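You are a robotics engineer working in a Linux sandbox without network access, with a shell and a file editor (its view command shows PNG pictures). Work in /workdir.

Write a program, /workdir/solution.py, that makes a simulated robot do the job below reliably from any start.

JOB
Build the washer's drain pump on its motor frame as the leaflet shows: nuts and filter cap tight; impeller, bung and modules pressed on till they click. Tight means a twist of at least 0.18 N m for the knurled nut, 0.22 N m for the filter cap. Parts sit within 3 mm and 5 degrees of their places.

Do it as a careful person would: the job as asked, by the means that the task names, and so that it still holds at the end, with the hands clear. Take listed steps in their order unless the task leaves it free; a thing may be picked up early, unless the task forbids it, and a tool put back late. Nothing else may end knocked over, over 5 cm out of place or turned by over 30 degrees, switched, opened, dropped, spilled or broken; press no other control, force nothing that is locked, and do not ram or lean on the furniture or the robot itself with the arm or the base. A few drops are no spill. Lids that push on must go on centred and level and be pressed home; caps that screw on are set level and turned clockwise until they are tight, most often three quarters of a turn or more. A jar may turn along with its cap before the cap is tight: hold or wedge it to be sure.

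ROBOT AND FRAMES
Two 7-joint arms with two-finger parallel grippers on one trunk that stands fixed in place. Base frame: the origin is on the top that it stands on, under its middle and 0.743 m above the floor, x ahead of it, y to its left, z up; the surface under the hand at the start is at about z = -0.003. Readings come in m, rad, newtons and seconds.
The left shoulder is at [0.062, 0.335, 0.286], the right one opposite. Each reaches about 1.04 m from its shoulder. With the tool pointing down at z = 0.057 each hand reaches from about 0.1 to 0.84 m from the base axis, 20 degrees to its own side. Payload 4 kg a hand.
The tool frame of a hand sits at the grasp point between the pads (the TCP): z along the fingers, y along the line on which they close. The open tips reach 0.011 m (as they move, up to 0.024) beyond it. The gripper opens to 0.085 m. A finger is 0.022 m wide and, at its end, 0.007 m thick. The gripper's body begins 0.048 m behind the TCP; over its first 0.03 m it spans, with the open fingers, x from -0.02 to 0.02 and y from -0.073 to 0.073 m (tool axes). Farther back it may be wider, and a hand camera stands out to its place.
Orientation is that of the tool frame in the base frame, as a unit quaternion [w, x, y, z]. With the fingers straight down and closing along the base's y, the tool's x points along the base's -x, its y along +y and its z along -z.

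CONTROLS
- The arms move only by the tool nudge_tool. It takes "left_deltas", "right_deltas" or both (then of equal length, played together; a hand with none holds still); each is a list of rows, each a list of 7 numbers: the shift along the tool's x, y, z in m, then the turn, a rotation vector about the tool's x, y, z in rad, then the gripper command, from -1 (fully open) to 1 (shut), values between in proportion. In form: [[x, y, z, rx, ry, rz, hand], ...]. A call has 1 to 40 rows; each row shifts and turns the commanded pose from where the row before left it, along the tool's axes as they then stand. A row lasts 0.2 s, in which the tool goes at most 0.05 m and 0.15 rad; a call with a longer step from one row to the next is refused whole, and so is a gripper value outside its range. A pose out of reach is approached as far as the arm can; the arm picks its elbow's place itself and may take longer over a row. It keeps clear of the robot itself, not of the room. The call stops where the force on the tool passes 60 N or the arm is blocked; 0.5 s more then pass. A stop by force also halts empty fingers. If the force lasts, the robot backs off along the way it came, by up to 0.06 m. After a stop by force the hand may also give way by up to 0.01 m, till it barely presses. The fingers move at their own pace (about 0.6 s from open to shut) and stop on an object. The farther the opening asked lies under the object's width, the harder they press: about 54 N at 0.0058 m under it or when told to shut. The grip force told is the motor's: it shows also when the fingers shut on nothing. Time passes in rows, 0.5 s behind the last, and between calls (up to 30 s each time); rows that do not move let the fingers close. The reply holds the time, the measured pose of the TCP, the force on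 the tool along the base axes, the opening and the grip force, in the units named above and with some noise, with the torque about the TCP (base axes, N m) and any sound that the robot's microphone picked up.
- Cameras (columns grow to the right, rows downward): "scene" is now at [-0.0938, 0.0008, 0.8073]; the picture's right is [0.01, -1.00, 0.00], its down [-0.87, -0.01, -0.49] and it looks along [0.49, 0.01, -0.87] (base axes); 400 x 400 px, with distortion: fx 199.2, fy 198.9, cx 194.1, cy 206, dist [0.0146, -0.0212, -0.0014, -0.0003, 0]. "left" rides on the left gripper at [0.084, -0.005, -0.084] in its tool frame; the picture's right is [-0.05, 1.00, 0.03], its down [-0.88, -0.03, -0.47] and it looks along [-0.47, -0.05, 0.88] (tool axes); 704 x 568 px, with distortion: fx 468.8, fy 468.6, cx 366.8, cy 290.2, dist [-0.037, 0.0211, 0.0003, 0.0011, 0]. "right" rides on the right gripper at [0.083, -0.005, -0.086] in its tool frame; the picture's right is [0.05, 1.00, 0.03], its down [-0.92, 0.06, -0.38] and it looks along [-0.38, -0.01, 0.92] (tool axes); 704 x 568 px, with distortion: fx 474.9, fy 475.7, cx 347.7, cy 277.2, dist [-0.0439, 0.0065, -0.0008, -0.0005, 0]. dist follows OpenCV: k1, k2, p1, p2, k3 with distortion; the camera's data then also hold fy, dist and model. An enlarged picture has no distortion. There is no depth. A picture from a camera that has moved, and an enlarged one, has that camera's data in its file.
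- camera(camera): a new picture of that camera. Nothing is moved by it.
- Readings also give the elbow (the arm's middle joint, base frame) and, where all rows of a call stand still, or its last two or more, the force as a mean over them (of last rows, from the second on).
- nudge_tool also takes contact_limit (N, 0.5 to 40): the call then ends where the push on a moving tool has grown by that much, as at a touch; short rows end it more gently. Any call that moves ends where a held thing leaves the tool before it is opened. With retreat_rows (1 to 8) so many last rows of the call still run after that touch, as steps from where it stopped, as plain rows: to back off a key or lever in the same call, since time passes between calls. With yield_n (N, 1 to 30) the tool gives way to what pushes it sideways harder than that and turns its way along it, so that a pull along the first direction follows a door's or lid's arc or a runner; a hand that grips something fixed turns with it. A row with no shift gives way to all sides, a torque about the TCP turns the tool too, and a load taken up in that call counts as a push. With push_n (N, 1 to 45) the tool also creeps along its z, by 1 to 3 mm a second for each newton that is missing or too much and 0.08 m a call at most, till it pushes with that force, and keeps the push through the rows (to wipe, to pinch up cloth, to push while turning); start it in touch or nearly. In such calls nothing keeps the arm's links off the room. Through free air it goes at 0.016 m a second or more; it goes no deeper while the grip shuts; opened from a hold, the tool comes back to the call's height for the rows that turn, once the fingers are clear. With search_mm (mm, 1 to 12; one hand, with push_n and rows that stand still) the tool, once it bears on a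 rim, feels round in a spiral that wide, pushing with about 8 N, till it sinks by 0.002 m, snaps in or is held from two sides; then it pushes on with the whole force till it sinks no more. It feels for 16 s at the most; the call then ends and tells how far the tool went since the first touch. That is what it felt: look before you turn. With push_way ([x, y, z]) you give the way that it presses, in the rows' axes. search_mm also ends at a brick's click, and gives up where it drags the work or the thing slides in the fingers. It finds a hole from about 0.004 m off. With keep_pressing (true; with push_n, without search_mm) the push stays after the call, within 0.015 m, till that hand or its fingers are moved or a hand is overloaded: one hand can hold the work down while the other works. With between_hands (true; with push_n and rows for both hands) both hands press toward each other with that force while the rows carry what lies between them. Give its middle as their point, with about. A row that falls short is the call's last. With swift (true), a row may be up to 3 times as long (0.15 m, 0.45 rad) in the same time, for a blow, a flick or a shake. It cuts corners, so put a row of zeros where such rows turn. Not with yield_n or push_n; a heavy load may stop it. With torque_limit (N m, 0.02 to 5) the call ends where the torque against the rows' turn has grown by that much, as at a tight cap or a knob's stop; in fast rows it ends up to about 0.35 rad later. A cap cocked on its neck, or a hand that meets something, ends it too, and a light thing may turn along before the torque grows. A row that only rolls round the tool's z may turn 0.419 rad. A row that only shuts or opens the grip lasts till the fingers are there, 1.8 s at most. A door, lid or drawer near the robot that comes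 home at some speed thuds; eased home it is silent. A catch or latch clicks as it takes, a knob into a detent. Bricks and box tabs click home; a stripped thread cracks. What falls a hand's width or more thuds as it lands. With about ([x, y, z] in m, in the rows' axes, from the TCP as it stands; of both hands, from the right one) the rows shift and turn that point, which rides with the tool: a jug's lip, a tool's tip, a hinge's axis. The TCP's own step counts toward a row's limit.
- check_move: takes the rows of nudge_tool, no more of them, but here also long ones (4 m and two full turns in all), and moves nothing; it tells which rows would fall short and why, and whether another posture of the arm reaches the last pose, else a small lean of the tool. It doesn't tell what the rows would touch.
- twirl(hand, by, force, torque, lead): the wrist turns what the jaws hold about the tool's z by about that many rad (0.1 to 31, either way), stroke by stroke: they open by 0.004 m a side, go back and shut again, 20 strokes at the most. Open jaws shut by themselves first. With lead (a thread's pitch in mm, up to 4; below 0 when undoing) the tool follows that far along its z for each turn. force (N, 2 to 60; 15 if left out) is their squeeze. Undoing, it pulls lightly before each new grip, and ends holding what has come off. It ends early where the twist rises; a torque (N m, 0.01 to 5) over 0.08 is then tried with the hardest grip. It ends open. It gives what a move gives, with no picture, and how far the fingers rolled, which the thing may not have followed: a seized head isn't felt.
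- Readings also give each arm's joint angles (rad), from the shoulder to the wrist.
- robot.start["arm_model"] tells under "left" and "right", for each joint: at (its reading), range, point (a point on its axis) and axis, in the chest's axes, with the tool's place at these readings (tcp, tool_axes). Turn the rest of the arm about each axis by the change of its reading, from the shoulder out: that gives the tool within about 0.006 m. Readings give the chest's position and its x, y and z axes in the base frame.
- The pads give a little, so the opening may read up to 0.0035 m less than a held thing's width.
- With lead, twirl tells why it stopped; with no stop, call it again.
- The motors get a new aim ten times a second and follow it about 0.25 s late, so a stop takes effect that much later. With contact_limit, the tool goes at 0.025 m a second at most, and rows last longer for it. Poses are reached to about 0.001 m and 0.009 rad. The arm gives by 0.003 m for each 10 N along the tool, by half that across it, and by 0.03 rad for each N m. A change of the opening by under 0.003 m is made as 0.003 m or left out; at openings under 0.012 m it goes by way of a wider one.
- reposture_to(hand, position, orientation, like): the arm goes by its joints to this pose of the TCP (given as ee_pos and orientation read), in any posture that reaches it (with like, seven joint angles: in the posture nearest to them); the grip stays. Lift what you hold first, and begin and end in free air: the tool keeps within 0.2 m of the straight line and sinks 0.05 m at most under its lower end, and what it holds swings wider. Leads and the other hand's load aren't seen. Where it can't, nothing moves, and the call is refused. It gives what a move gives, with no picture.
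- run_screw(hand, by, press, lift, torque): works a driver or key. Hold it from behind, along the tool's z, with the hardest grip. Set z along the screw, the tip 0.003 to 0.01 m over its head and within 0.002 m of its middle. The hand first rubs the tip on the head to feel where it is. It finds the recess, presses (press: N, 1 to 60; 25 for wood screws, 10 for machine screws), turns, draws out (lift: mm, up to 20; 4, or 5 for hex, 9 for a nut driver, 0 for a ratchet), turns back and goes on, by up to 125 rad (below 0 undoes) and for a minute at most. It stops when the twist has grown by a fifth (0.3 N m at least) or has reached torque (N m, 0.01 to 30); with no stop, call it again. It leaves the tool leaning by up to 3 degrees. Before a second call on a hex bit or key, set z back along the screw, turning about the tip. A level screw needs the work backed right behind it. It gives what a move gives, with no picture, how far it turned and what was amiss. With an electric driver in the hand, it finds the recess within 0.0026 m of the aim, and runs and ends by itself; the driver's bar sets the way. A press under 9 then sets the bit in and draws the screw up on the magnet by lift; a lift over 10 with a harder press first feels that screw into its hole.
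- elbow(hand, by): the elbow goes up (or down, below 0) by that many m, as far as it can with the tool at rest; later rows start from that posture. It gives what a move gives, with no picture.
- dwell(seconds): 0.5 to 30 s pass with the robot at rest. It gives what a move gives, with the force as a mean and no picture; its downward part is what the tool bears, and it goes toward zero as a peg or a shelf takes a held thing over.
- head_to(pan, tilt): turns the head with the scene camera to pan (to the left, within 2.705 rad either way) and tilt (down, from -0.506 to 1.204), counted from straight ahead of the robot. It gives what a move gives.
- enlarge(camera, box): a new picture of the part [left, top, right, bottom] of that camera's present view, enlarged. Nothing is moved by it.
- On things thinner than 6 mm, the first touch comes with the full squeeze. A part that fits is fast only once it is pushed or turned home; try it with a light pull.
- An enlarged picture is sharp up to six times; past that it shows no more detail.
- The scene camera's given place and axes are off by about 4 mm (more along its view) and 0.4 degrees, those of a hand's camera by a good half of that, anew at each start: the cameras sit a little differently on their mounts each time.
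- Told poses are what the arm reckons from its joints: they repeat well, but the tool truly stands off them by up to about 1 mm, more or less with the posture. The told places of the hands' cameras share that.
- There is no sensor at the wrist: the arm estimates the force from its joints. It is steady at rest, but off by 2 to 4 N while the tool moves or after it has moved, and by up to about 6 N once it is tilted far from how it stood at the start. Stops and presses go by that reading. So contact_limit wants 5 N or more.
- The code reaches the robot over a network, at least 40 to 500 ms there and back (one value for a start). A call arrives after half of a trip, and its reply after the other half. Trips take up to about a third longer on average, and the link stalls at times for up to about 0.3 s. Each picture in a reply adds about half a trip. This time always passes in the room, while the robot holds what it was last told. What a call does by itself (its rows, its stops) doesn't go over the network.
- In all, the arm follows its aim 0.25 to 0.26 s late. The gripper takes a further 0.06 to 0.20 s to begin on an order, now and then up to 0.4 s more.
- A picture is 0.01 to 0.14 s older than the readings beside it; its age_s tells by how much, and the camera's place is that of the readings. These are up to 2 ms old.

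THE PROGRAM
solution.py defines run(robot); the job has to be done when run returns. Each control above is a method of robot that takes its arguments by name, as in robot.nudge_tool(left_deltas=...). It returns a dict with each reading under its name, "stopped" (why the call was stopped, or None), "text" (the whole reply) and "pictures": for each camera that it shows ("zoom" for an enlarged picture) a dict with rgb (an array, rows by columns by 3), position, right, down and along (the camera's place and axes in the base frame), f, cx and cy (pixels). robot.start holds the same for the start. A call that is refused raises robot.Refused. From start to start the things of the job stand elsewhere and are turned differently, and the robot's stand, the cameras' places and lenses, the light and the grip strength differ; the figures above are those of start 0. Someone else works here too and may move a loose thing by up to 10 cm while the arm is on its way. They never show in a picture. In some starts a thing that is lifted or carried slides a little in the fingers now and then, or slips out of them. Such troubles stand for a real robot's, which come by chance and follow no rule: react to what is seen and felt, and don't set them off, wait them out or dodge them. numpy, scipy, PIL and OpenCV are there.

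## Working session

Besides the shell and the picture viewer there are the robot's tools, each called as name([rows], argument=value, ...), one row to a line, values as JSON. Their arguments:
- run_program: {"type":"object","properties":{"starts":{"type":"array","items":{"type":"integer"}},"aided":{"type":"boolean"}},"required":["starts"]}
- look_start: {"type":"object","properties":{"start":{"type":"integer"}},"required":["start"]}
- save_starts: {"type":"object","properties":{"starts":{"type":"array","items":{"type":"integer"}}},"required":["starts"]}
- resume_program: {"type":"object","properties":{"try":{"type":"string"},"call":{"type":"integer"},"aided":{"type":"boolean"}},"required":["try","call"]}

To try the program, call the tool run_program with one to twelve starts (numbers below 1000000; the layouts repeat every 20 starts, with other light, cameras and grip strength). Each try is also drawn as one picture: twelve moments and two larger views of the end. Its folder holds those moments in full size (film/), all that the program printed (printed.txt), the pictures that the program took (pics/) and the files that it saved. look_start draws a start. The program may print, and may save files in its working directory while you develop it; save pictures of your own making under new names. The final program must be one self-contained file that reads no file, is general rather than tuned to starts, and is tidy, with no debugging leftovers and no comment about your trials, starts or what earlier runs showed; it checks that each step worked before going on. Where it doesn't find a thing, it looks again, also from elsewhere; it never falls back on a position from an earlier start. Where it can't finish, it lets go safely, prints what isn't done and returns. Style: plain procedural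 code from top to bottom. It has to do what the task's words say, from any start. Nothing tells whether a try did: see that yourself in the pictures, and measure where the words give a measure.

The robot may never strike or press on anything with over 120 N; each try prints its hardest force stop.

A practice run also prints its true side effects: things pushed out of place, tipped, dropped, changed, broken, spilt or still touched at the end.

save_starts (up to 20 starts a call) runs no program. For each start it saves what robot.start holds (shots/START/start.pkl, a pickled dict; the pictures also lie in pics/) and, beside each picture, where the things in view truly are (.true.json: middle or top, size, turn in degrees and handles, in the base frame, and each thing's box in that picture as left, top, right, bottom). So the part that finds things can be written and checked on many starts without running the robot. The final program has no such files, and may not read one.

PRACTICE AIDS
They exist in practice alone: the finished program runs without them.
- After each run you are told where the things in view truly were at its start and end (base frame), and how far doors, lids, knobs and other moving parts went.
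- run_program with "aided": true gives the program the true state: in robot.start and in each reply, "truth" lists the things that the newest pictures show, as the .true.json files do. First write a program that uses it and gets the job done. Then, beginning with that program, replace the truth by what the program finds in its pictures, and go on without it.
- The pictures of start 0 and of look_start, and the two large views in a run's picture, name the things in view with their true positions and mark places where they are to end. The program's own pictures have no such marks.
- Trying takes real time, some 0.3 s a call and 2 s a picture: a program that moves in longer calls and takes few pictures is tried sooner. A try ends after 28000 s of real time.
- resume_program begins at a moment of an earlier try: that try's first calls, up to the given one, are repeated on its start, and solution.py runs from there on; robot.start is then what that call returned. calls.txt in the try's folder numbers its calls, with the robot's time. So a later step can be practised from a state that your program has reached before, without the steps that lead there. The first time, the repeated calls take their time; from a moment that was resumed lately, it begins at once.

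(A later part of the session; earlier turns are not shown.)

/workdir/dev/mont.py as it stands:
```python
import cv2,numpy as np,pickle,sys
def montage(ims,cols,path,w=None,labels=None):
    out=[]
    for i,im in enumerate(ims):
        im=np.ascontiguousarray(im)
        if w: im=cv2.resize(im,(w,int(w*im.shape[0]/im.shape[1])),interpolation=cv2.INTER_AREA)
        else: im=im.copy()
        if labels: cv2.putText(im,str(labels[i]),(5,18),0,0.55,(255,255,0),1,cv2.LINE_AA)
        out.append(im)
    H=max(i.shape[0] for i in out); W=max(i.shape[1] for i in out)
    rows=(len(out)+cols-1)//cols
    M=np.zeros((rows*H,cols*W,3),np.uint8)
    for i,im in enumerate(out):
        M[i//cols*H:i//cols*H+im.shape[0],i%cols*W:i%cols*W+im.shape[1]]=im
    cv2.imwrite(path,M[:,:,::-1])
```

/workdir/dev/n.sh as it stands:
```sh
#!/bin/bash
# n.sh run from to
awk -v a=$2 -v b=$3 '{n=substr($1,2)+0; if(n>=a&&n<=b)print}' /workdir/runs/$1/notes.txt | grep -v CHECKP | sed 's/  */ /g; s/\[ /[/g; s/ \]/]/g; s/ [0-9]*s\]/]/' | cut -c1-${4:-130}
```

```bash
cd /workdir && cat src/85_hold.py src/90_fit.py
```

```text
# ---------------------------------------------------------------- holding a part
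# An arm's hold has the part, its pose in the tool's frame, and how it looked when it was gripped.

SQUEEZES = {"gasket": 6 * MM, "seal": 3.5 * MM, "buffer": 3 * MM}


def pinched(kind, grasp, width):
    """A part's shape between the jaws, which squeeze rubber rings oval."""
    strain = np.clip(0.75 * (1 - width / width_of(kind)), 0, 0.05) * (kind in SQUEEZES)
    across, along = grasp[:3, 1], np.cross(grasp[:3, 1], Z)
    return placed(shape_of(kind), pose(axes=np.eye(3) + strain * (0.4 * np.outer(along, along) - np.outer(across, across))))


def take(part, hand, grasp):
    """Grip a part and lift it."""
    kind, (span, _) = part["kind"], jaws_for(part["kind"], part["pose"])
    opening, closed = span + 0.008, span - SQUEEZES.get(kind, 0.01)
    _, way = way_out(obstacles(things(part)), part["pose"] @ grasp, hand_points(hand, opening))
    # The spout of a housing on its side is in the way from above, so there the hand comes along its fingers.
    back = pose(HOVER * (-(part["pose"] @ grasp)[:3, 2] if kind == "housing" else way))
    park(other(hand))
    travel(hand, back @ part["pose"] @ grasp, opening)
    sight(hand, part)
    target = part["pose"] @ grasp
    move(hand, raised(back @ target, -0.005))
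    move(hand, target, stride=0.005, contact_limit=8)
    if tool(hand)[2, 3] - target[2, 3] > 0.0025:
        note("blocked at", (tool(hand)[:3, 3] - target[:3, 3]) / MM)
        move(hand, back @ target)
        raise Trouble(f"the fingers met something on the way to the {kind}")
    if kind == "gasket":
        # This soft ring holds only if the tips reach right down, so they feel for what it lies on.
        move(hand, raised(target, -0.01), stride=0.002, contact_limit=6)
        move(hand, raised(target, tool(hand)[2, 3] - target[2, 3] + tip_reach(closed) - tip_reach(opening) + 0.5 * MM))
    width = grip(hand, closed)
    view = look(hand, corners(shape_of(kind, part["pose"])), 0.012)
    shape, ray = pinched(kind, grasp, width), part["pose"][:3, 3] - view["eye"][:3, 3]
    # The flatter the view, the less the bench's height tells about the part's distance.
    lift = 0.15 * MM * (ray[:2] @ ray[:2]) / ray[2] ** 2
    where, support = fit([view], shape, part["pose"], [2 * MM, 2 * MM, lift, 0.002, 0.002, 0.05], things(part))
    note("gripped %.1f of %.1f, %.0f N, %.2f" % (width / MM, span / MM, reading(hand, "grip_force"), support), (inverse(target) @ tool(hand))[:3, 3] / MM, (inverse(target) @ (where - part["pose"]))[:3, 3] / MM)
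    if support < 0.3 and kind != "gasket" or not -0.008 < width - span < 0.002:
        grip(hand, opening)
        move(hand, back @ target, stride=0.02)
        lose(part, part["pose"][:3, 3], "is not between the fingers")
    looks, support = fit([view], shape, where, [MM] * 3 + [0.02] * 3, things(part), 0.6 * MM)
    arms[hand]["hold"] = dict(part=part, shape=shape, span=span, width=width, gone=False, tries=0,
                              support=support, looks=inverse(view["tool"]) @ looks,
                              pose=inverse(view["tool"]) @ (part["pose"] if kind == "gasket" else where))
    part["pose"] = None
    move(hand, pose(min(0.04 / way[2], HOVER) * way) @ aim(hand), stride=0.008)
    check_hold(hand)


def drag(part, hand, touch, way):
    """Drag a part by that way with the shut fingers on its top, and see where it comes to lie."""
    target, middle = part["pose"] @ touch, apply(part["pose"], middle_of(part["kind"]))
    park(other(hand))
    travel(hand, raised(target, HOVER), 0)
    move(hand, raised(target, -0.012), stride=0.004, contact_limit=6)
    note("drag from", (tool(hand) - target)[:3, 3] / MM)
    part.update(pose=None, last=middle + way)
    if tool(hand)[2, 3] < target[2, 3] + 0.006:
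        push(hand, [aim(hand)] * 3 + line(aim(hand), pose(way) @ aim(hand), 0.004), 8)
    note("dragged", (tool(hand) - target)[:3, 3] / MM, reading(hand, "wrist_force"), part["last"] / MM, extra(state["reply"]))
    move(hand, raised(tool(hand), HOVER), stride=0.01)
    find_again(part)


def outline_gap(view, shape, a, b):
    """How far apart the outlines lie that a shape has in the view at two poses."""
    first, second = ((project(view, apply(where, corners(shape))) @ circle(1, 0)[:, :2].T).max(0) for where in (a, b))
    return np.abs(first - second).max() * gap(view["eye"], a)[0] / view["f"]


def slip_seen(view, hold):
    """How a held part has moved in the tool's frame since it was gripped; None if it does not show."""
    shape, covers = hold["shape"], things()
    before = view["tool"] @ hold["looks"]
    share, seen = paint_share(view, placed(shape, view["tool"] @ hold["pose"]), "red", covers)
    if seen < 0.5:
        note("hidden %.2f" % seen)
        return np.eye(4)
    if hold["part"]["kind"] == "gasket":
        note("gasket share %.2f" % share)
        return np.eye(4) if share > 0.25 else None
    _, kept = fit([view], shape, before, [0.05 * MM] * 3 + [0.002] * 3, covers, 0.4 * MM)
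    note("kept %.2f/%.2f" % (kept, hold["support"]))
    if kept > 0.85 * hold["support"]:
        return np.eye(4)
    pinch = view["tool"] @ pose((tip_reach(hold["width"]) - 0.004) * Z)
    across, best = unit(pinch[:3, 1] * [1, 1, 0]), []
    for tilts, play in (([0], 0.002), ([0, -0.2, 0.2, -0.45, 0.45, -0.8, 0.8], 0.15)):
        fits = [fit([view], shape, raised(pinch @ spin(tilt * Y) @ inverse(pinch) @ before, shift),
                    [0.1 * MM, 0.3 * MM, 3 * MM, play / 15, play, play / 15], covers,
                    axes=np.c_[np.cross(across, Z), across, Z], pivot=(inverse(before) @ pinch)[:3, 3])
                for tilt in tilts for shift in (0, -0.004, -0.009, 0.004, 0.009)]
        best.append(max(fits, key=lambda entry: entry[1] - np.dot(gap(entry[0], before), (8, 0.2))))
    (slid, _), (swung, support) = best
    note("slip %.2f %.2f" % (best[0][1], support), (slid - before)[:3, 3] / MM, np.degrees(turn_vector(inverse(view["tool"]) @ swung @ inverse(hold["looks"]))), "gap %.2f" % (outline_gap(view, shape, slid, swung) / MM))
    if max(support, kept) < 0.5 * hold["support"]:
        return None
    # Light and shade shift the edges a little, which must not pass for a swing.
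    where = swung if outline_gap(view, shape, slid, swung) > 0.7 * MM else slid
    return inverse(view["tool"]) @ where @ inverse(hold["looks"]) if support > kept + 0.1 else np.eye(4)


def check_hold(hand, strict=True):
    """See how the part now sits in the fingers. Returns its pose in the tool's frame."""
    hold = arms[hand]["hold"]
    slip = slip_seen(look(hand, corners(shape_of(hold["part"]["kind"], tool(hand) @ hold["pose"])), 0.012), hold)
    if slip is None and hold["gone"] or reading(hand, "grip_width") < hold["width"] - 0.005:
        release(hand, None)
        lose(hold["part"], np.r_[tool(hand)[:2, 3], world["level"]], "slipped out of the fingers")
    if slip is not None:
        hold.update(pose=slip @ hold["pose"], looks=slip @ hold["looks"])
    elif strict:
        raise Trouble(f"the {hold['part']['kind']} has swung round in the fingers")
    return hold["pose"]


def release(hand, where):
    """Take the push off, open the fingers and draw them up from the part, which stays at that pose."""
    part, span = arms[hand]["hold"]["part"], arms[hand]["hold"]["span"]
    if tool(hand)[2, 3] - aim(hand)[2, 3] > MM:
        move(hand, tool(hand))
    # The gasket clings to the pads; stretched round the collar, it stays behind as they rise.
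    grip(hand, span + (0.026 if part["kind"] == "gasket" else 0.006))
    arms[hand]["hold"], part["pose"] = None, where
    clear = raised(aim(hand), 0.02)
    cruise(hand, line(aim(hand), clear, 0.004) + line(clear, within_reach(hand, raised(aim(hand), HOVER)), 0.02))


def set_down(hand, goal):
    """Put the held part on the bench."""
    kind = arms[hand]["hold"]["part"]["kind"]
    travel(hand, raised(leaving(kind, goal, inverse(arms[hand]["hold"]["pose"])), 0.035))
    move(hand, raised(leaving(kind, goal, inverse(check_hold(hand, False))), 0.028))
    move(hand, raised(aim(hand), -0.032), stride=0.003, contact_limit=6)
    release(hand, goal)


def let_go(hand):
    """Put down on a free spot whatever the hand still holds; what does not come away is left where it is."""
    if not arms[hand]["hold"]:
        return
    held, maps, kind = check_hold(hand, False), obstacles(things()), arms[hand]["hold"]["part"]["kind"]
    arms[hand]["hold"]["tries"] += 1
    if arms[hand]["hold"]["tries"] > 2:
        return release(hand, tool(hand) @ held)
    points = hand_points(hand, arms[hand]["hold"]["span"] + 0.006)
    downs = [turn(angle * Z) @ down for down in KINDS[kind]["downs"]
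             for angle in np.arange(0, 6.2, 7 if down[2] else 2 * np.pi * (KINDS[kind]["period"] or 1 / 12))]
    rests = [resting(kind, spot, down, yaw) for spot in free_spots(maps) for down in downs for yaw in np.arange(12) * np.pi / 6]
    arms[hand]["hold"]["part"]["examined"] = False
    set_down(hand, min(rests, key=lambda rest: effort(hand, leaving(kind, rest, inverse(held)), maps, points)
                       - 0.4 * rest[2, 2] + 9 * (not is_free(kind, rest, maps["tops"][4]))))


# ---------------------------------------------------------------- fitting a part

def frame_shift(hand):
    """How the frame stands off its mapped pose for this hand's camera in the arm's present posture."""
    covers = things()[len(SHAPES["frame"]):]
    if arms[hand]["hold"]:
        covers += shape_of(arms[hand]["hold"]["part"]["kind"], tool(hand) @ arms[hand]["hold"]["pose"])
    frame = arms[hand]["frame"]
    where, support = fit([look(hand)], shape_of("frame"), frame, [0.7 * MM, 0.7 * MM, 0.1 * MM, 0.001, 0.001, 0.003], covers)
    note("frame %.2f" % support, (where[:3, 3] - frame[:3, 3]) / MM)
    return (where if support > 0.4 else frame) @ inverse(world["frame"])


def click_home(hand, place, hardest):
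    """Press harder and harder until a click is heard. The loaded arm would drift sideways
    and wedge the part, so the tool is steered back over its place at each step."""
    unloaded = reading(hand, "wrist_force")
    for force in range(9, hardest + 1, 4):
        back = place - tool(hand)[:3, 3] + 0.15 * MM * (reading(hand, "wrist_force") - unloaded)
        if state["clicked"] or push(hand, [pose(back * [1, 1, 0]) @ aim(hand)] * 6, force):
            break
    if not state["clicked"]:
        # A late click would go unheard while a picture is taken.
        call("dwell", seconds=1)


def upright(hand, held, goal, period):
    """The tool's pose that brings the held part to the goal with the least turn that its symmetry allows."""
    twist = yaw_of(inverse(goal) @ tool(hand) @ held)
    return goal @ spin((twist - (wrap(twist, 2 * np.pi * period) if period else 0)) * Z) @ inverse(held)


def circles(target, radius, high, low, turns):
    """Poses that wind round the target from one height over it to another, and end in the middle."""
    offsets = np.tile(circle(radius, 0, 9), (turns, 1)) + np.linspace(high, low, 9 * turns)[:, None] * Z
    return [pose(offset) @ target for offset in offsets] + [raised(target, low)] * 2


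def lower_ring(hand, target, depth):
    """Work a rubber ring down in small circles, as it catches on every edge. Returns whether it is home."""
    kind = arms[hand]["hold"]["part"]["kind"]
    seat = target @ arms[hand]["hold"]["pose"]
    if kind == "gasket":
        # On the collar's rim the grip eases, so that the ring gets round.
        move(hand, raised(target, depth - 0.003))
        grip(hand, width_of(kind) - 2.5 * MM)
        cruise(hand, circles(target, 2.5 * MM, depth - 0.004, 0, 4))
        return True
    cruise(hand, circles(target, MM, depth, depth - 0.006, 3))
    note("tip", (tool(hand)[:3, 3] - target[:3, 3] - depth * Z) / MM, reading(hand, "wrist_force"))
    if (tool(hand) @ check_hold(hand))[2, 2] < np.cos(0.13):
        return False
    cruise(hand, circles(target, MM, depth - 0.006, -MM, 4))
    note("lowered", (tool(hand)[:3, 3] - target[:3, 3]) / MM, reading(hand, "wrist_force"))
    # The seal grips the shaft by now and would take the rotor along if it were drawn back.
    return kind == "seal" or gap(tool(hand) @ check_hold(hand), seat)[0] < 0.003


def lower(hand, target, depth):
    """Lower the held part by that depth onto its pins, feeling for them if need be. Returns whether it is on them."""
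    kind, held = arms[hand]["hold"]["part"]["kind"], arms[hand]["hold"]["pose"]
    slack = depth - 0.7 * MM if kind in CLICKS else (2.5 + 1.4 * THREADS[kind][0]) * MM if kind in THREADS else 1.8 * MM
    slack = 4 * MM if kind == "impeller" else slack
    move(hand, raised(target, depth + 0.008))
    move(hand, raised(target, depth + 0.003))
    if kind in SQUEEZES:
        return lower_ring(hand, target, depth)
    state["clicked"] = False
    move(hand, raised(target, -0.003), stride=0.003, contact_limit=8)
    note("lowered", (tool(hand)[:3, 3] - target[:3, 3]) / MM, reading(hand, "wrist_force"), state["reply"]["stopped"] is not None, state["reply"].get("heard"))
    if tool(hand)[2, 3] - target[2, 3] > min(slack, 0.0065):
        push(hand, [aim(hand)] * 8, 12, search_mm=3)
        note("searched", (tool(hand)[:3, 3] - target[:3, 3]) / MM, "tilt %.1f" % np.degrees(gap(tool(hand), target)[1]), ((tool(hand) - target) @ held)[:3, 3] / MM)
        # Feeling round leaves the tool leaning, so it is set straight about the part's foot.
        move(hand, pose(((tool(hand) - target) @ held)[:3, 3]) @ target)
    miss = inverse(target @ held) @ tool(hand) @ check_hold(hand)
    if miss[2, 3] > slack or length(miss[:2, 3]) > 0.005:
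        return False
    if kind not in CLICKS:
        return True
    click_home(hand, between(tool(hand), target, 0.5)[:3, 3], 37)
    return state["clicked"] or (tool(hand) @ check_hold(hand))[2, 2] > np.cos(0.15)


def insert(hand, goal, depth):
    """Take the held part over its pins and leave it at the goal, that depth under their tips."""
    kind = arms[hand]["hold"]["part"]["kind"]
    travel(hand, raised(goal @ inverse(arms[hand]["hold"]["pose"]), depth + 0.016))
    for _ in range(3):
        held = check_hold(hand)
        target = upright(hand, held, frame_shift(hand) @ goal, KINDS[kind]["period"])
        if gap(tool(hand), target)[1] > 0.3:
            raise Trouble(f"the {kind} has turned in the fingers")
        if lower(hand, target, depth):
            note("end", (tool(hand)[:3, 3] - target[:3, 3]) / MM)
            return release(hand, target @ held)
        move(hand, raised(tool(hand), target[2, 3] + depth + 0.014 - tool(hand)[2, 3]), stride=0.008)
    arms[hand]["hold"]["part"]["examined"] = False
    raise Trouble(f"the {kind} does not go on")


def stand_over(part, height, opening):
    """Bring a hand, opened that wide, over a part on its pins. Returns it and its pose with the tips at that height."""
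    maps, options = obstacles(things(part)), []
    targets = [downward(apply(part["seat"], (height + tip_reach(opening)) * Z), side * np.pi / 12) for side in range(24)]
    for hand in HANDS:
        points = hand_points(hand, opening)
        options += [(effort(hand, raised(target, 0.005), maps, points) + np.dot(gap(tool(hand), target), (0.3, 0.005)),
                     hand, target) for target in targets]
    _, hand, target = min(options, key=lambda option: option[0])
    park(other(hand))
    travel(hand, raised(target, 0.04), min(opening + 0.03, OPEN))
    target = frame_shift(hand) @ target
    follow(hand, [raised(target, 0.03)] * 4, opening)
    return hand, target


def press_seal(part):
    """Press the seal down the shaft with the finger tips, twisting it to and fro so that it does not stick.
    Returns the hand and whether the seal got down."""
    opening = 13.5 * MM * world["scale"]
    hand, target = stand_over(part, 11 * MM * world["scale"], opening)
    move(hand, raised(target, -0.003), stride=0.003, contact_limit=8)
    note("touched", (tool(hand)[:3, 3] - target[:3, 3]) / MM, reading(hand, "wrist_force"), np.degrees(yaw_of(target)))
    for force in (16, 20, 25, 30, 35):
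        level = raised(target, aim(hand)[2, 3] - target[2, 3])
        follow(hand, [level @ spin(0.5 * np.sin(phase) * Z) for phase in np.linspace(0, 6 * np.pi, 31)], push_n=force)
        miss = (tool(hand) - target)[:3, 3]
        note("pressed", miss / MM, reading(hand, "wrist_force"), state["reply"]["stopped"])
        if miss[2] < MM:
            break
    move(hand, raised(tool(hand), 0.025 - miss[2]), stride=0.005)
    move(hand, raised(target, HOVER), 0.06)
    return hand, (np.abs(miss @ target[:3, :3]) < [0.009, 0.004, 0.004]).all()


def press_home(part):
    """Press on the top of a part that stands on its pin and has not been heard to click in the grip.
    Returns the hand and whether it clicked or else stays right down at its seat under the hardest push."""
    top = apply(part["seat"], 2 * middle_of(part["kind"]))
    options = touches(top, yaw_of(part["seat"]), obstacles(things(part)))
    _, hand, target, _ = min(options, key=lambda option: option[0] + 0.3 * is_barred(part["barred"], *option[1:3]))
    part["barred"].append((hand, target))
    park(other(hand))
    travel(hand, raised(target, 0.03), 0)
    move(hand, raised(target, -0.006), stride=0.003, contact_limit=8)
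    touched = tool(hand)[2, 3] > target[2, 3] - 0.003
    note("top", (tool(hand) - target)[:3, 3] / MM, target[2, :3])
    if touched:
        click_home(hand, tool(hand)[:3, 3], 45)
    if touched and not state["clicked"]:
        push(hand, circles(aim(hand), MM, 0, 0, 2), 45)
    note("top pressed", (tool(hand) - target)[:3, 3] / MM)
    down = touched and tool(hand)[2, 3] < target[2, 3] + MM
    move(hand, raised(tool(hand), HOVER), stride=0.01)
    grip(hand, 0.04)
    return hand, state["clicked"] or down and len(part["barred"]) > 1


def screw_tight(part):
    """Turn down a nut or the cap that rests on its thread. Returns the hand and whether it came tight."""
    kind = part["kind"]
    pitch, torque = THREADS[kind]
    height, opening = (GRIPS[kind][1] - GRIPS[kind][2]) * MM * world["scale"], width_of(kind) + 0.008
    hand, target = stand_over(part, height + tip_reach(width_of(kind)) - tip_reach(opening), opening)
    for _ in range(8):
        move(hand, target, stride=0.004, contact_limit=8)
        stopped = call("twirl", hand=hand, by=13, force=30, torque=torque, lead=pitch)["stopped"]
        note("twirl", (tool(hand)[:3, 3] - target[:3, 3]) / MM, extra(state["reply"]))
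        reckon_aim(hand, True)
        target = target @ spin(yaw_of(inverse(target) @ tool(hand)) * Z)
        if stopped:
            break
    grip(hand, width_of(kind) + 0.012)
    move(hand, raised(aim(hand), HOVER), stride=0.015)
    return hand, "rose to the torque" in str(stopped)


def height_seen(hand, part):
    """How high over its seat the hand's camera shows the part on its pins, in a list that is empty if it does not."""
    kind, seat = part["kind"], frame_shift(hand) @ part["seat"]
    poses = [raised(seat, height) @ spin(yaw * Z) for height in np.arange(0, part["depth"] + 0.004, 0.004)
             for yaw in (np.arange(0, np.pi, 0.2) if kind == "cap" else [0])]
    view = look(hand, corners(shape_of(kind, poses[0]) + shape_of(kind, poses[-1])), 0.008)
    where, score = locate(view, kind, poses, 0.003, things(part))
    ray = where[:3, 3] - view["eye"][:3, 3]
    miss = where[:3, 3] - seat[:3, 3]
    miss -= ray * (miss[:2] @ ray[:2]) / (ray[:2] @ ray[:2] + 0.01 * ray @ ray)
    note("pic seat", kind, "%.2f" % score, miss / MM, "%.2f" % length(unit(ray)[:2]))
    turned = kind == "housing" and gap(where, seat)[1] > 2
    return [miss[2]] if score > 0.45 and not turned and length(miss[:2]) < 0.003 and length(unit(ray)[:2]) > 0.3 else []


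def check_seat(hand, part):
    """See, from more sides if in doubt, how high over its seat the part is, and note its pose."""
    heights = height_seen(hand, part) if hand else []
    for side in (0.5, -0.5, 1):
        if np.median(heights or np.inf) > SEATED:
            hand = visit(apply(part["seat"], 2 * middle_of(part["kind"])),
                         side * np.pi + np.array([0, 0.5, -0.5]), (-0.15, 0), (0.17, 0.22))
            heights += height_seen(hand, part) if hand else []
    height = np.median(heights or np.inf)
    part["pose"] = part["seat"] if height <= SEATED else raised(part["seat"], height) if heights else None
    return height


def shift(part, step):
    """Make a planned move, and bar it from being planned again in case it fails. Returns whether it ends on the pins."""
    hand, turned = step["hand"], part["pose"][2, 2] < 0.9
    part["barred"].append((hand, part["pose"] @ step["grasp"]))
    if "drag" in step:
        note("== plan drag", part["kind"], hand, "%.2f" % step["cost"], step["drag"] / MM, (part["pose"] @ step["grasp"])[:3, 2])
        drag(part, hand, step["grasp"], step["drag"])
        return False
    note("== plan", part["kind"], hand, "%.2f" % step["cost"], "lean %.0f" % np.degrees(np.arcsin((part["pose"] @ step["grasp"])[2, 0])), "halfway" * ("halfway" in step))
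    take(part, hand, step["grasp"])
    part["barred"] = []
    if "halfway" in step:
        set_down(hand, step["goal"])
        part["examined"] &= not turned
        return False
    insert(hand, step["goal"], part["depth"] - part["short"])
    return True


def clear_away(part, pump):
    """Move a part to a free spot while there is room, if this much of the pump would make it hard to get at."""
    if part["pose"] is None:
        find_again(part)
    kind, start, maps = part["kind"], part["pose"], obstacles(things(part))
    now = best_move(kind, start, start, maps, 3.0)
    if now and not best_move(kind, start, start, obstacles(things(part) + pump), now["cost"] + 0.4):
        rests = stances(kind, free_spots(maps)[0], [-start[2, :3]], np.pi / 2)
        shift(part, dict(plan(part, min(rests, key=lambda rest: gap(rest, start)[1])), halfway=True))


def bring(part):
    """Take a part from wherever it lies and put it on its pins. Returns the hand that did."""
    for _ in range(5):
        if not (part["examined"] or examine(part, apply(part["pose"], middle_of(part["kind"])))):
            find_again(part)
        step = plan(part, raised(part["seat"], part["short"]))
        if shift(part, step):
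            return step["hand"]
    raise Trouble(f"no grasp takes the {part['kind']} to its seat")


def fit_part(part):
    """Fit a part, going on from wherever it is now, and check that it sits."""
    kind, seat, hand, firm = part["kind"], part["seat"], None, True
    if part["pose"] is None:
        find_again(part)
    miss = apply(part["pose"] - seat, middle_of(kind))
    askew = gap(part["pose"], seat)[1] > 0.1 if kind == "housing" else abs(part["pose"][2, 2]) < 0.995
    off_pins = length(miss[:2]) > (0.006 if kind in CLICKS else 0.003)
    if off_pins or kind not in ("seal", *THREADS, *CLICKS) and (miss[2] > SEATED or askew):
        hand = bring(part)
    if kind in THREADS:
        hand, firm = screw_tight(part)
    elif kind == "seal":
        hand, firm = press_seal(part)
    elif kind in CLICKS and not state["clicked"]:
        hand, firm = press_home(part)
    if check_seat(hand, part) > SEATED or not firm:
        part["last"] = seat[:3, 3]
        raise Trouble(f"the {kind} is not firmly in its seat")
    part["fitted"] = True


def persist(tries, step, *arguments):
    """Do a step, and after a trouble do it anew with empty hands."""
    for tries_left in range(tries)[::-1]:
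        try:
            for hand in HANDS:
                let_go(hand)
            return step(*arguments)
        except Trouble as trouble:
            note("!!!! TROUBLE", trouble)
            if not tries_left:
                raise


# The leaflet's steps. Per part, in mm on the frame: its seat, the height at which it meets its
# pins, and the height at which the fingers leave it.
STEPS = [
    ("rotor", (0, 0, 24), 42, 24),
    ("coil", (29.7, 0, 24), 54, 24), ("coil", (-29.7, 0, 24), 54, 24),
    ("plate", (0, 0, 56), 101.5, 56),
    ("gasket", (0, 0, 64), 80, 64), ("seal", (0, 0, 64), 88, 74),
    ("impeller", (0, 0, 78), 88, 78),
    ("housing", (0, 0, 72), 101.5, 72),
    ("buffer", (66, 0, 78), 101.5, 78), ("buffer", (-66, 0, 78), 101.5, 78),
    ("nut", (66, 0, 87), 101.5, 92), ("nut", (-66, 0, 87), 101.5, 92),
    ("filter", (0, 0, 100.3), 134, 100.3),
    ("cap", (0, 0, 121), 146, 128),
    ("capacitor", (40, -55, 20), 30, 20), ("cut-out", (-40, -55, 20), 30, 20), ("bung", (0, -45, 92.5), 101.5, 92.5),
]


def run(robot):
    wake(robot)
    try:
        if not resumed():
            parts[:] = [dict(kind=step[0], pose=None, last=0.4 * X, barred=[], doubted=[], least=0.58, examined=False, fitted=False) for step in STEPS]
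            persist(3, survey)
        size, pump = world["scale"] * MM, []
        for part, (kind, place, entry, left_at) in zip(parts, STEPS):
            part.update(seat=world["frame"] @ pose(size * np.multiply(place, (world["blue side"], 1, 1))),
                        depth=size * (entry - place[2]), short=size * (left_at - place[2]))
            if resumed(): continue
            with suppress(Trouble):
                persist(2, clear_away, part, pump)
            pump += shape_of(kind, part["seat"])
        for part in parts:
            if part["fitted"]: continue
            checkpoint()
            persist(10, fit_part, part)
    except Trouble as trouble:
        print(f"Gave up, as {trouble}. Not fitted:", ", ".join(part["kind"] for part in parts if not part["fitted"]))
    for hand in HANDS:
        try:
            persist(3, park, hand)
        except Trouble as trouble:
            print(f"The {hand} hand is not parked, as {trouble}.")
            grip(hand, OPEN)
```

```bash
cd /workdir && ls runs/044_start90 runs/044_start90/film; grep -n "^382\|^ *382" runs/044_start90/calls.txt | cut -c1-600; grep "^\[382\]" runs/044_start90/notes.txt | head -3 | cut -c1-900; grep "^\[382 " runs/044_start90/notes.txt | cut -c1-900; cat dev/show.py; dev/n.sh 044_start90 1 40 200
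```

```text
runs/044_start90:
calls.txt
ck00.pkl
ck01.pkl
ck02.pkl
ck03.pkl
ck04.pkl
ck05.pkl
ck06.pkl
ck07.pkl
ck08.pkl
ck09.pkl
ck10.pkl
ck11.pkl
ck12.pkl
ck13.pkl
ck14.pkl
film
film.png
log.pkl
notes.txt
pics
printed.txt
solution.py

runs/044_start90/film:
00_0s.png
01_102s.png
02_188s.png
03_378s.png
04_729s.png
05_1305s.png
06_1608s.png
07_2197s.png
08_3001s.png
09_3888s.png
10_4311s.png
11_4965s.png
382:382 655.1 s nudge_tool
[382 655s] push 8 {} [ 0.5 -1.4  2.2] [246.3 258.1  32.1] ['stops so far: 1, the hardest at 60 N', 'stopped in row 6 (right hand): the force on the tool passed its limit at 60 N (the readings are from after the stop); the commanded pose is now the measured one']
[382 655s] dragged [4.79 2.74 0.58] [ 0.5 -1.4  2.2] [274.83 270.45   0.8 ] ['stops so far: 1, the hardest at 60 N', 'stopped in row 6 (right hand): the force on the tool passed its limit at 60 N (the readings are from after the stop); the commanded pose is now the measured one']
import sys; sys.path.insert(0,'/workdir/dev')
from mont import montage
import cv2,glob,numpy as np,pickle,functools,re
@functools.cache
def log(run):
    f=open(f'/workdir/runs/{run}/log.pkl','rb'); out=[]
    while True:
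        try: out.append(pickle.load(f))
        except Exception: return out
run=sys.argv[1]; w=int(sys.argv[2]); ns=sys.argv[3:]
ims=[]
for n in ns:
    r=run
    if ':' in n: r,n=n.split(':'); r=run.split('_')[0]+'_start'+r if '_' not in r else r
    m=re.search(r"^_RESUME='(.*)'",open(f'/workdir/runs/{r}/solution.py').read(),re.M)
    off=pickle.load(open(m[1],'rb'))[-1] if m else 0
    p=list(log(r)[int(n)-off][2]['pictures'].values())[0]
    ims.append(np.uint8((cv2.imdecode(p['rgb'],1)/255.)**0.75*255))
montage(ims,min(len(ims),1600//w),'/workdir/tmp/a.png',w,ns)
[38] frames [('0.44', 0.95, '-83'), ('0.84', 0.98, '-83'), ('0.45', 1.01, '-85')]
```

```bash
cd /workdir && cat src/40_motion.py src/37_map.py
```

```text
# ---------------------------------------------------------------- moving the arms

OPEN = 0.085
STRETCH = 0.716
STIFFNESS = 2700
WRIST = -0.31 * Z
DOWN = pose(axes=np.diag([-1.0, 1.0, -1.0]))
state = {}
arms = {}


class Trouble(Exception):
    """A step did not go as intended."""


def call(control, **arguments):
    try:
        reply = getattr(state["robot"], control)(**arguments)
    except state["robot"].Refused as refusal:
        raise Trouble(f"{control} was refused: {refusal}") from None
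    state["last"] = reply
    if "time_s" in reply:
        state["reply"] = reply
    state["clicked"] |= any(sound in str(reply.get("heard")) for sound in ("snap", "click"))
    return reply


def reading(hand, name):
    return np.array(state["reply"][f"{hand}_{name}"], float)


def tool(hand):
    return pose(reading(hand, "ee_pos"), Rotation.from_quat(np.roll(reading(hand, "orientation"), -1)).as_matrix())


def downward(place, yaw=0.0, lean=0.0):
    """A tool pose that points down, its camera looking towards yaw; lean tips the camera's side up."""
    return pose(place, turn(yaw * Z)) @ DOWN @ spin(lean * Y)


def other(hand):
    return HANDS[hand == "left"]


def shoulder(hand):
    return apply(state["chest"], arms[hand]["model"]["point"][1])


def heading_of(hand, place):
    return np.arctan2(*(place - shoulder(hand))[1::-1])


def forward(hand, joints):
    """The tool's pose at these joint angles, and a point on and the direction of each joint's axis."""
    model = arms[hand]["model"]
    chain, points, axes = state["chest"], [], []
    for point, axis, angle in zip(model["point"], model["axis"], joints - model["at"]):
        points.append(apply(chain, point))
        axes.append(chain[:3, :3] @ axis)
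        rotation = turn(axis * angle)
        chain = chain @ pose(point - rotation @ point, rotation)
    return chain @ pose(model["tcp"], model["tool_axes"].T), np.array(points), np.array(axes)


def off_mast(points):
    """Distances from the head's mast, which leans back between the arms."""
    return length(np.cross(points - 0.11 * Z, unit(Z - 0.25 * X)))


def posture(hand, target, margin=0.1):
    """Joint angles, elbow up, that reach the target clear of the mast and the joints' ends; None if there are none."""
    model = arms[hand]["model"]
    wrist = apply(inverse(state["chest"]) @ target, WRIST) - model["point"][1]
    if not 0.24 < length(wrist) < STRETCH - 0.1 * margin:
        return None
    heading = np.arctan2(wrist[1], wrist[0]) * model["axis"][0, 2]
    joints = np.array([heading, 0.5, 0, 1.6, 0, 1.04, 0])
    joints[6] = yaw_of(inverse(forward(hand, joints)[0]) @ target) * np.sign(model["axis"][6] @ model["tool_axes"][2])
    for _ in range(25):
        now, points, axes = forward(hand, joints)
        miss = np.r_[target[:3, 3] - now[:3, 3], 0.3 * cv2.Rodrigues(target[:3, :3] @ now[:3, :3].T)[0][:, 0]]
        if length(miss) < 0.2 * MM:
            joints = wrap(joints)
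            slack = np.minimum(joints - model["range"][:, 0], model["range"][:, 1] - joints)
            clear = off_mast(np.linspace(points[3], points[5], 8)).min() > 0.15 + 0.2 * margin
            return joints if clear and (slack > margin * np.array([1, 1, 1, 0.3, 1, 1, 3])).all() else None
        slopes = np.vstack([np.cross(axes, now[:3, 3] - points).T, 0.3 * axes.T]) * [1, 1, 0, 1, 1, 1, 1]
        step = slopes.T @ np.linalg.solve(slopes @ slopes.T + 1e-5 * np.eye(6), miss)
        joints = joints + step * min(1, 0.5 / np.abs(step).max())
    return None


def between(start, end, share):
    return pose(start[:3, 3] + share * (end[:3, 3] - start[:3, 3]),
                start[:3, :3] @ turn(share * turn_vector(inverse(start) @ end)))


def line(start, end, stride=0.045, swing=0.14):
    """Poses from just after start to end, in even steps."""
    count = int(max(np.divide(gap(start, end), (stride, swing)))) + 1
    return [between(start, end, share) for share in np.arange(1, count + 1) / count]


def aim(hand):
    """The pose that the arm is commanded to. The readings scatter round it, and rows start from it."""
    return arms[hand]["aim"]


def reckon_aim(hand, anew, push=0.0):
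    """Refine the aim with the latest reading, or take it anew from the reading and the downward push."""
    arm, now = arms[hand], raised(tool(hand), -push / STIFFNESS)
    anew = anew or np.greater(gap(now, arm["aim"]), (0.003, 0.03)).any()
    arm["readings"] = 1 if anew else min(arm["readings"] + 1, 6)
    arm["aim"] = now if anew else between(arm["aim"], now, 1 / arm["readings"])


def rows_for(hand, poses):
    steps = [inverse(before) @ after for before, after in zip([aim(hand)] + poses, poses)]
    return [np.r_[step[:3, 3], turn_vector(step), 1 - 2 * arms[hand]["opening"] / OPEN].tolist() for step in steps]


def follow(hand, poses, opening=None, **options):
    """Send the tool through these poses, one row each. Returns the reply."""
    if opening is not None:
        arms[hand]["opening"] = float(np.clip(opening, 0, OPEN))
    rows = rows_for(hand, line(aim(hand), poses[0])[:-1] + poses)
    for first in range(0, len(rows), 40):
        reply = call("nudge_tool", **{f"{hand}_deltas": rows[first:first + 40]}, **options)
        if reply["stopped"]:
            break
    if arms[hand]["hold"] and "left the tool" in str(reply["stopped"]):
        arms[hand]["hold"]["gone"] = True
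    moved, arms[hand]["aim"] = poses[-1] is not aim(hand), poses[-1]
    if "push_n" in options:
        reckon_aim(hand, True, reading(hand, "wrist_force")[2])
    elif reply["stopped"] or moved and not options:
        reckon_aim(hand, bool(reply["stopped"]))
    return reply


def move(hand, target, opening=None, stride=0.045, **options):
    return follow(hand, line(aim(hand), target, stride) + [target], opening, **options)


def cruise(hand, poses, opening=None):
    """Follow poses on which nothing should stop the hand."""
    stopped = follow(hand, poses + poses[-1:], opening)["stopped"]
    if stopped:
        raise Trouble(stopped)


def push(hand, poses, force, **options):
    """Follow the poses while pressing straight down. Returns whether the robot ended the push."""
    reply = follow(hand, poses, push_n=force, push_way=(-aim(hand)[2, :3]).tolist(), **options)
    note("push", force, options, reading(hand, "wrist_force"), tool(hand)[:3, 3] / MM, extra(reply))
    return bool(reply["stopped"])


def grip(hand, opening):
    follow(hand, [aim(hand)], opening)
    return float(reading(hand, "grip_width"))


def swing_path(hand, target, goal):
    """Poses from the tool to the target round the shoulder, turning the wrist the way its joint allows."""
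    start, now = aim(hand), reading(hand, "joint angles")
    ends = np.array([start[:3, 3], target[:3, 3]]) - shoulder(hand)
    radii, headings = length(ends[:, :2]), np.arctan2(ends[:, 1], ends[:, 0])
    sweep = length([radii.max() * (headings[1] - headings[0]), radii[1] - radii[0], ends[1, 2] - ends[0, 2]])
    between = [forward(hand, now + share * (goal - now))[0] for share in np.linspace(0, 1, 13)]
    count = int(max(sweep / 0.04, sum(gap(a, b)[1] for a, b in zip(between, between[1:])) / 0.13)) + 1
    path = []
    for share in np.arange(1, count) / count:
        radius, heading, height = (np.interp(share, [0, 1], v) for v in (radii, headings, ends[:, 2]))
        path.append(pose(shoulder(hand) + [radius * np.cos(heading), radius * np.sin(heading), height],
                         forward(hand, now + share * (goal - now))[0][:3, :3]))
    return [start] + path + [target]


def within_reach(hand, target):
    """The target, drawn in towards the shoulder if the arm is too short for it."""
    wrist = apply(target, WRIST) - shoulder(hand)
    excess = length(wrist[:2]) - np.sqrt(max((STRETCH - 0.006) ** 2 - wrist[2] ** 2, 0.04))
    return pose(-max(excess, 0) * unit(wrist * [1, 1, 0])) @ target


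def draped(hand, path, points):
    """The path lifted into one arc on which these points of the tool clear all that is on the bench."""
    roof = np.maximum(obstacles(things())["tops"][-1], 0.06) + 0.018
    lifts = [max(0, depths_in(roof, apply(step, points)).max()) for step in path]
    heights = np.array([step[2, 3] for step in path]) + lifts
    heights = np.maximum(heights, ndimage.maximum_filter1d(heights * (np.array(lifts) > 0), 3))
    heights = np.minimum(np.maximum.accumulate(heights), np.maximum.accumulate(heights[::-1])[::-1])
    return [within_reach(hand, raised(step, height - step[2, 3])) for step, height in zip(path, heights)]


def reposture(hand, target, joints):
    """Let the arm go by its joints to the target, in the posture nearest to these joint angles."""
    call("reposture_to", hand=hand, position=target[:3, 3].tolist(), like=joints.tolist(),
         orientation=np.roll(Rotation.from_matrix(target[:3, :3]).as_quat(), 1).tolist())
    reckon_aim(hand, True)


def travel(hand, target, opening=None):
    """Take the hand and its load up, across and down to the target."""
    goal = posture(hand, target, 0)
    if goal is None:
        raise Trouble(f"the {hand} arm does not reach")
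    widths = [float(reading(hand, "grip_width"))] + ([] if opening is None else [opening])
    points, hold = [hand_points(hand, width) for width in widths], arms[hand]["hold"]
    if hold:
        points.append(apply(hold["pose"], skin(shape_of(hold["part"]["kind"]), 0.008)) + 0.005 * Z)
    arc = draped(hand, swing_path(hand, target, goal), np.vstack(points))
    if gap(aim(hand), arc[0])[0] > 0.008:
        cruise(hand, line(aim(hand), arc[0]))
    path = [step for before, after in zip([aim(hand)] + arc[1:], arc[1:]) for step in line(before, after, 0.049, 0.148)]
    samples = path[::-1][::1 + len(path) // 40][::-1]
    if "every row is in reach" in call("check_move", **{f"{hand}_deltas": rows_for(hand, samples)})["text"]:
        cruise(hand, path, opening)
    else:
        note("check_move", state["last"]["text"][:300])
    if np.greater(gap(tool(hand), arc[-1]), (0.012, 0.06)).any():
        top = max(max(step[2, 3] for step in arc), world["level"] + 0.3)
        high = [within_reach(hand, raised(step, top - step[2, 3])) for step in swing_path(hand, target, goal)]
        move(hand, high[0], opening)
        try:
            reposture(hand, high[-1], goal)
        except Trouble:
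            for step in high[4::4] + high[-1:]:
                cruise(hand, line(aim(hand), step))
    # Left to itself, the elbow may sag sideways until it is close to the mast.
    if abs(reading(hand, "joint angles")[2]) > 0.2 and off_mast(reading(hand, "elbow")) < 0.2:
        before = reading(hand, "elbow")
        call("elbow", hand=hand, by=0.2)
        note("elbow", before, reading(hand, "elbow"), forward(hand, goal)[1][3], (tool(hand) - aim(hand))[:3, 3] / MM)
        reckon_aim(hand, True)
    if gap(aim(hand), target)[0] > 0.002:
        cruise(hand, line(aim(hand), target, 0.03))
    if np.greater(gap(tool(hand), target), (0.006, 0.05)).any():
        raise Trouble(f"the {hand} hand did not get to its place")


# ---------------------------------------------------------------- what is in the way
# The bench is mapped as heights over its top, on a grid of 2 mm.

CELL = 2 * MM
ALOFT = 0.045
HOVER = 0.06
MARGINS = np.array([-2, 0, 2, 4, 6, 10, 16, 22]) * MM


def rise_across(views, points):
    """How much the brightness rises from column to column of a grid of points, over all rows and views."""
    rises = []
    for view in views:
        pixels = project(view, points)
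        light = sample(np.where(silhouette(view, view["fingers"], 10), np.float32(np.nan), view["tones"][..., 0]), pixels)
        light = np.where(in_picture(view, pixels), light, np.nan)
        rises.append(np.tanh(ndimage.correlate1d(light, [-0.5] * 5 + [0] + [0.5] * 5)))
    return np.nansum(rises, (0, 1)) / (np.isfinite(rises).sum((0, 1)) + 5)


def find_leaflet(views):
    """The shape of the leaflet's board, which leans back behind the frame."""
    backs, sides = np.arange(0.07, 0.22, 0.002), np.arange(-0.34, 0.34, 0.002)
    strip = backs[:, None] * Y + np.linspace(-0.12, 0.12, 25)[:, None, None] * X
    turns = [world["frame"] @ spin(angle * Z) for angle in np.arange(-0.2, 0.2, 0.015)]
    rises = np.array([rise_across(views, apply(turned, strip + 2 * MM * Z)) for turned in turns])
    foot = turns[rises.max(1).argmax()] @ pose(backs[rises.max(0).argmax()] * Y)
    rises = rise_across(views, apply(foot @ spin(SLOPE * X), sides[:, None] * X + np.linspace(0.01, 0.2, 30)[:, None, None] * Y))
    widths = sides - sides[:, None]
    merits = (rises[:, None] - rises) * (np.abs(widths - 0.41) < 0.04)
    left, right = sides[merits.max(1).argmax()], sides[merits.max(0).argmax()]
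    return placed(SHAPES["leaflet"], foot @ pose((left + right) / 2 * X), (right - left) / 424)


def carton_heights(views, paints, covers):
    """Heights of the cartons: they stand as high as all views show card, or labels within card."""
    for view in views:
        card = cv2.morphologyEx(np.uint8(painted(view, paints) > 0.5), cv2.MORPH_OPEN, np.ones((3, 3)))
        regions, _ = ndimage.label(~(cv2.dilate(card, np.ones((5, 5))) > 0) & ~silhouette(view, view["fingers"], 8))
        view["carton"] = cv2.erode(np.uint8(255 * ((np.bincount(regions.ravel()) < 28000)[regions] | (regions == 0))),
                                   np.ones((5, 5)))
    standing, heights = True, np.float32(0)
    for height in np.arange(0.003, 0.23, 0.015):
        _, layers = seen_from_above(views, "carton", height, covers)
        standing = standing & ~(layers < 0.5).any(0) & (layers > 0.5).any(0)
        heights = heights + np.float32(0.015) * standing
    heights = cv2.morphologyEx(heights, cv2.MORPH_CLOSE, np.ones((5, 5)))
    cores = cv2.morphologyEx(np.uint8(heights > 0.04), cv2.MORPH_OPEN, np.ones((9, 9)))
    return cv2.dilate(heights, np.ones((5, 5))) * (heights > 0) * cv2.dilate(cores, np.ones((9, 9)))


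def wood_heights(views, covers):
    """Heights of the flat wooden things on the bench."""
    _, layers = seen_from_above(views, "wood", 0.011, covers)
    regions, _ = ndimage.label(np.nansum(layers, 0) > 0.5 * (np.isfinite(layers).sum(0) + 0.5))
    return np.float32(0.012) * ndimage.binary_dilation((np.bincount(regions.ravel()) > 12)[regions] & (regions > 0))


def footprint(body):
    return cv2.convexHull(np.int32((body["points"][:, :2] - CORNER) / CELL + 0.5))


def height_map(shape):
    """The heights of cartons and wood with the solids of a shape added."""
    heights = cv2.resize(world["cartons"], None, fx=2, fy=2, interpolation=cv2.INTER_NEAREST)
    for body in shape:
        cells = cv2.findNonZero(cv2.fillConvexPoly(np.zeros(heights.shape, np.uint8), footprint(body), 1))
        if cells is not None:
            (columns, rows), roof = cells[:, 0].T, body["planes"][body["planes"][:, 2] > 0.1]
            tops = (-((CORNER + CELL * cells[:, 0]) @ roof[:, :2].T + roof[:, 3]) / roof[:, 2]).min(1)
            heights[rows, columns] = np.maximum(heights[rows, columns], tops - world["level"])
    return heights


def things(without=None):
    """The shapes of the frame, the leaflet and every part whose place is known, but for one."""
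    known = [part for part in parts if part is not without and part["pose"] is not None]
    return sum((shape_of(part["kind"], part["pose"]) for part in known),
               shape_of("frame", world["frame"]) + world["leaflet"])


def widened(heights):
    """A height map with all that stands up in it widened by each of the margins."""
    return np.array([cv2.morphologyEx(heights, cv2.MORPH_DILATE if cells > 0 else cv2.MORPH_ERODE,
                                      cv2.getStructuringElement(cv2.MORPH_ELLIPSE, (2 * abs(cells) + 1,) * 2))
                     for cells in np.int32(np.round(MARGINS / CELL))])


def obstacles(shape):
    """Maps of the shape, the cartons and the robot's stands: their tops, and the floors and ceilings under overhangs."""
    stands = [disc(75, 0, 330, at=place[:2] / MM)[0] for place in (shoulder("left"), shoulder("right"), -0.03 * X)]
    bodies = [(body["points"][:, 2].min() - world["level"], body) for body in shape + placed(stands, np.eye(4), MM)]
    tops, floors = (height_map([body for bottom, body in bodies if bottom < limit]) for limit in (1, ALOFT))
    ceilings = np.ones_like(tops)
    for bottom, body in sorted(bodies, key=lambda entry: -entry[0]):
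        if bottom >= ALOFT:
            cv2.fillConvexPoly(ceilings, footprint(body), bottom)
    return dict(tops=widened(tops), floors=widened(floors), ceilings=-widened(-ceilings))


def depths_in(maps, points):
    """How far the points lie under the surface of each height map."""
    columns, rows = np.clip(np.int32((points[:, :2] - CORNER) / CELL + 0.5), 0, np.array(maps.shape[:-3:-1]) - 1).T
    return maps[..., rows, columns] + world["level"] - points[:, 2]


def skin(shape, spacing):
    """Points all over the surface of a shape."""
    points = []
    for body in shape:
        spans = [np.linspace(low, high, int((high - low) / spacing) + 2)
                 for low, high in zip(body["points"].min(0), body["points"].max(0))]
        lattice = np.stack(np.meshgrid(*spans), -1).reshape(-1, 3)
        outside = (lattice @ body["planes"][:, :3].T + body["planes"][:, 3]).max(1)
        points += [lattice[(outside < 0.5 * MM) & (outside > -0.7 * spacing)],
                   body["points"][::1 + len(body["points"]) // 70]]
    return np.vstack(points)


def hand_points(hand, opening):
    return np.vstack([skin(finger_shape(opening), 7 * MM), skin(wrist_shape(arms[hand]["mount"]), 16 * MM)])


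def crowding(maps, target, points, under=False):
    """How near these points of the tool come to anything at the target: 0 if well clear, from 1 on in touch.
    The room beneath overhangs counts as free only if they may go under."""
    wanted, spots = np.interp(-points[:, 2], [0, 0.09], [0.007, 0.026]), apply(target, points)
    depths = depths_in(maps["tops"], spots)
    if under:
        depths = np.maximum(depths_in(maps["floors"], spots), np.minimum(depths, -depths_in(maps["ceilings"], spots)))
    near = depths + np.minimum(MARGINS[:, None], wanted - 0.007) > 0
    return (near * np.clip(1 - MARGINS[:, None] / wanted, 0, 1) ** 2).max() + max(depths[0].max(), 0) / 0.01


def way_out(maps, target, points):
    """How crowded the better way from the target is, and that way: straight up, or back along the fingers."""
    up = crowding(maps, target, points)
    back = np.inf if up < 0.5 else 0.2 + max(crowding(maps, target @ pose(-share * HOVER * Z), points, share < 1)
                                             for share in (0, 0.5, 1))
    return (up, Z) if up <= back else (back, -target[:3, 2])
```

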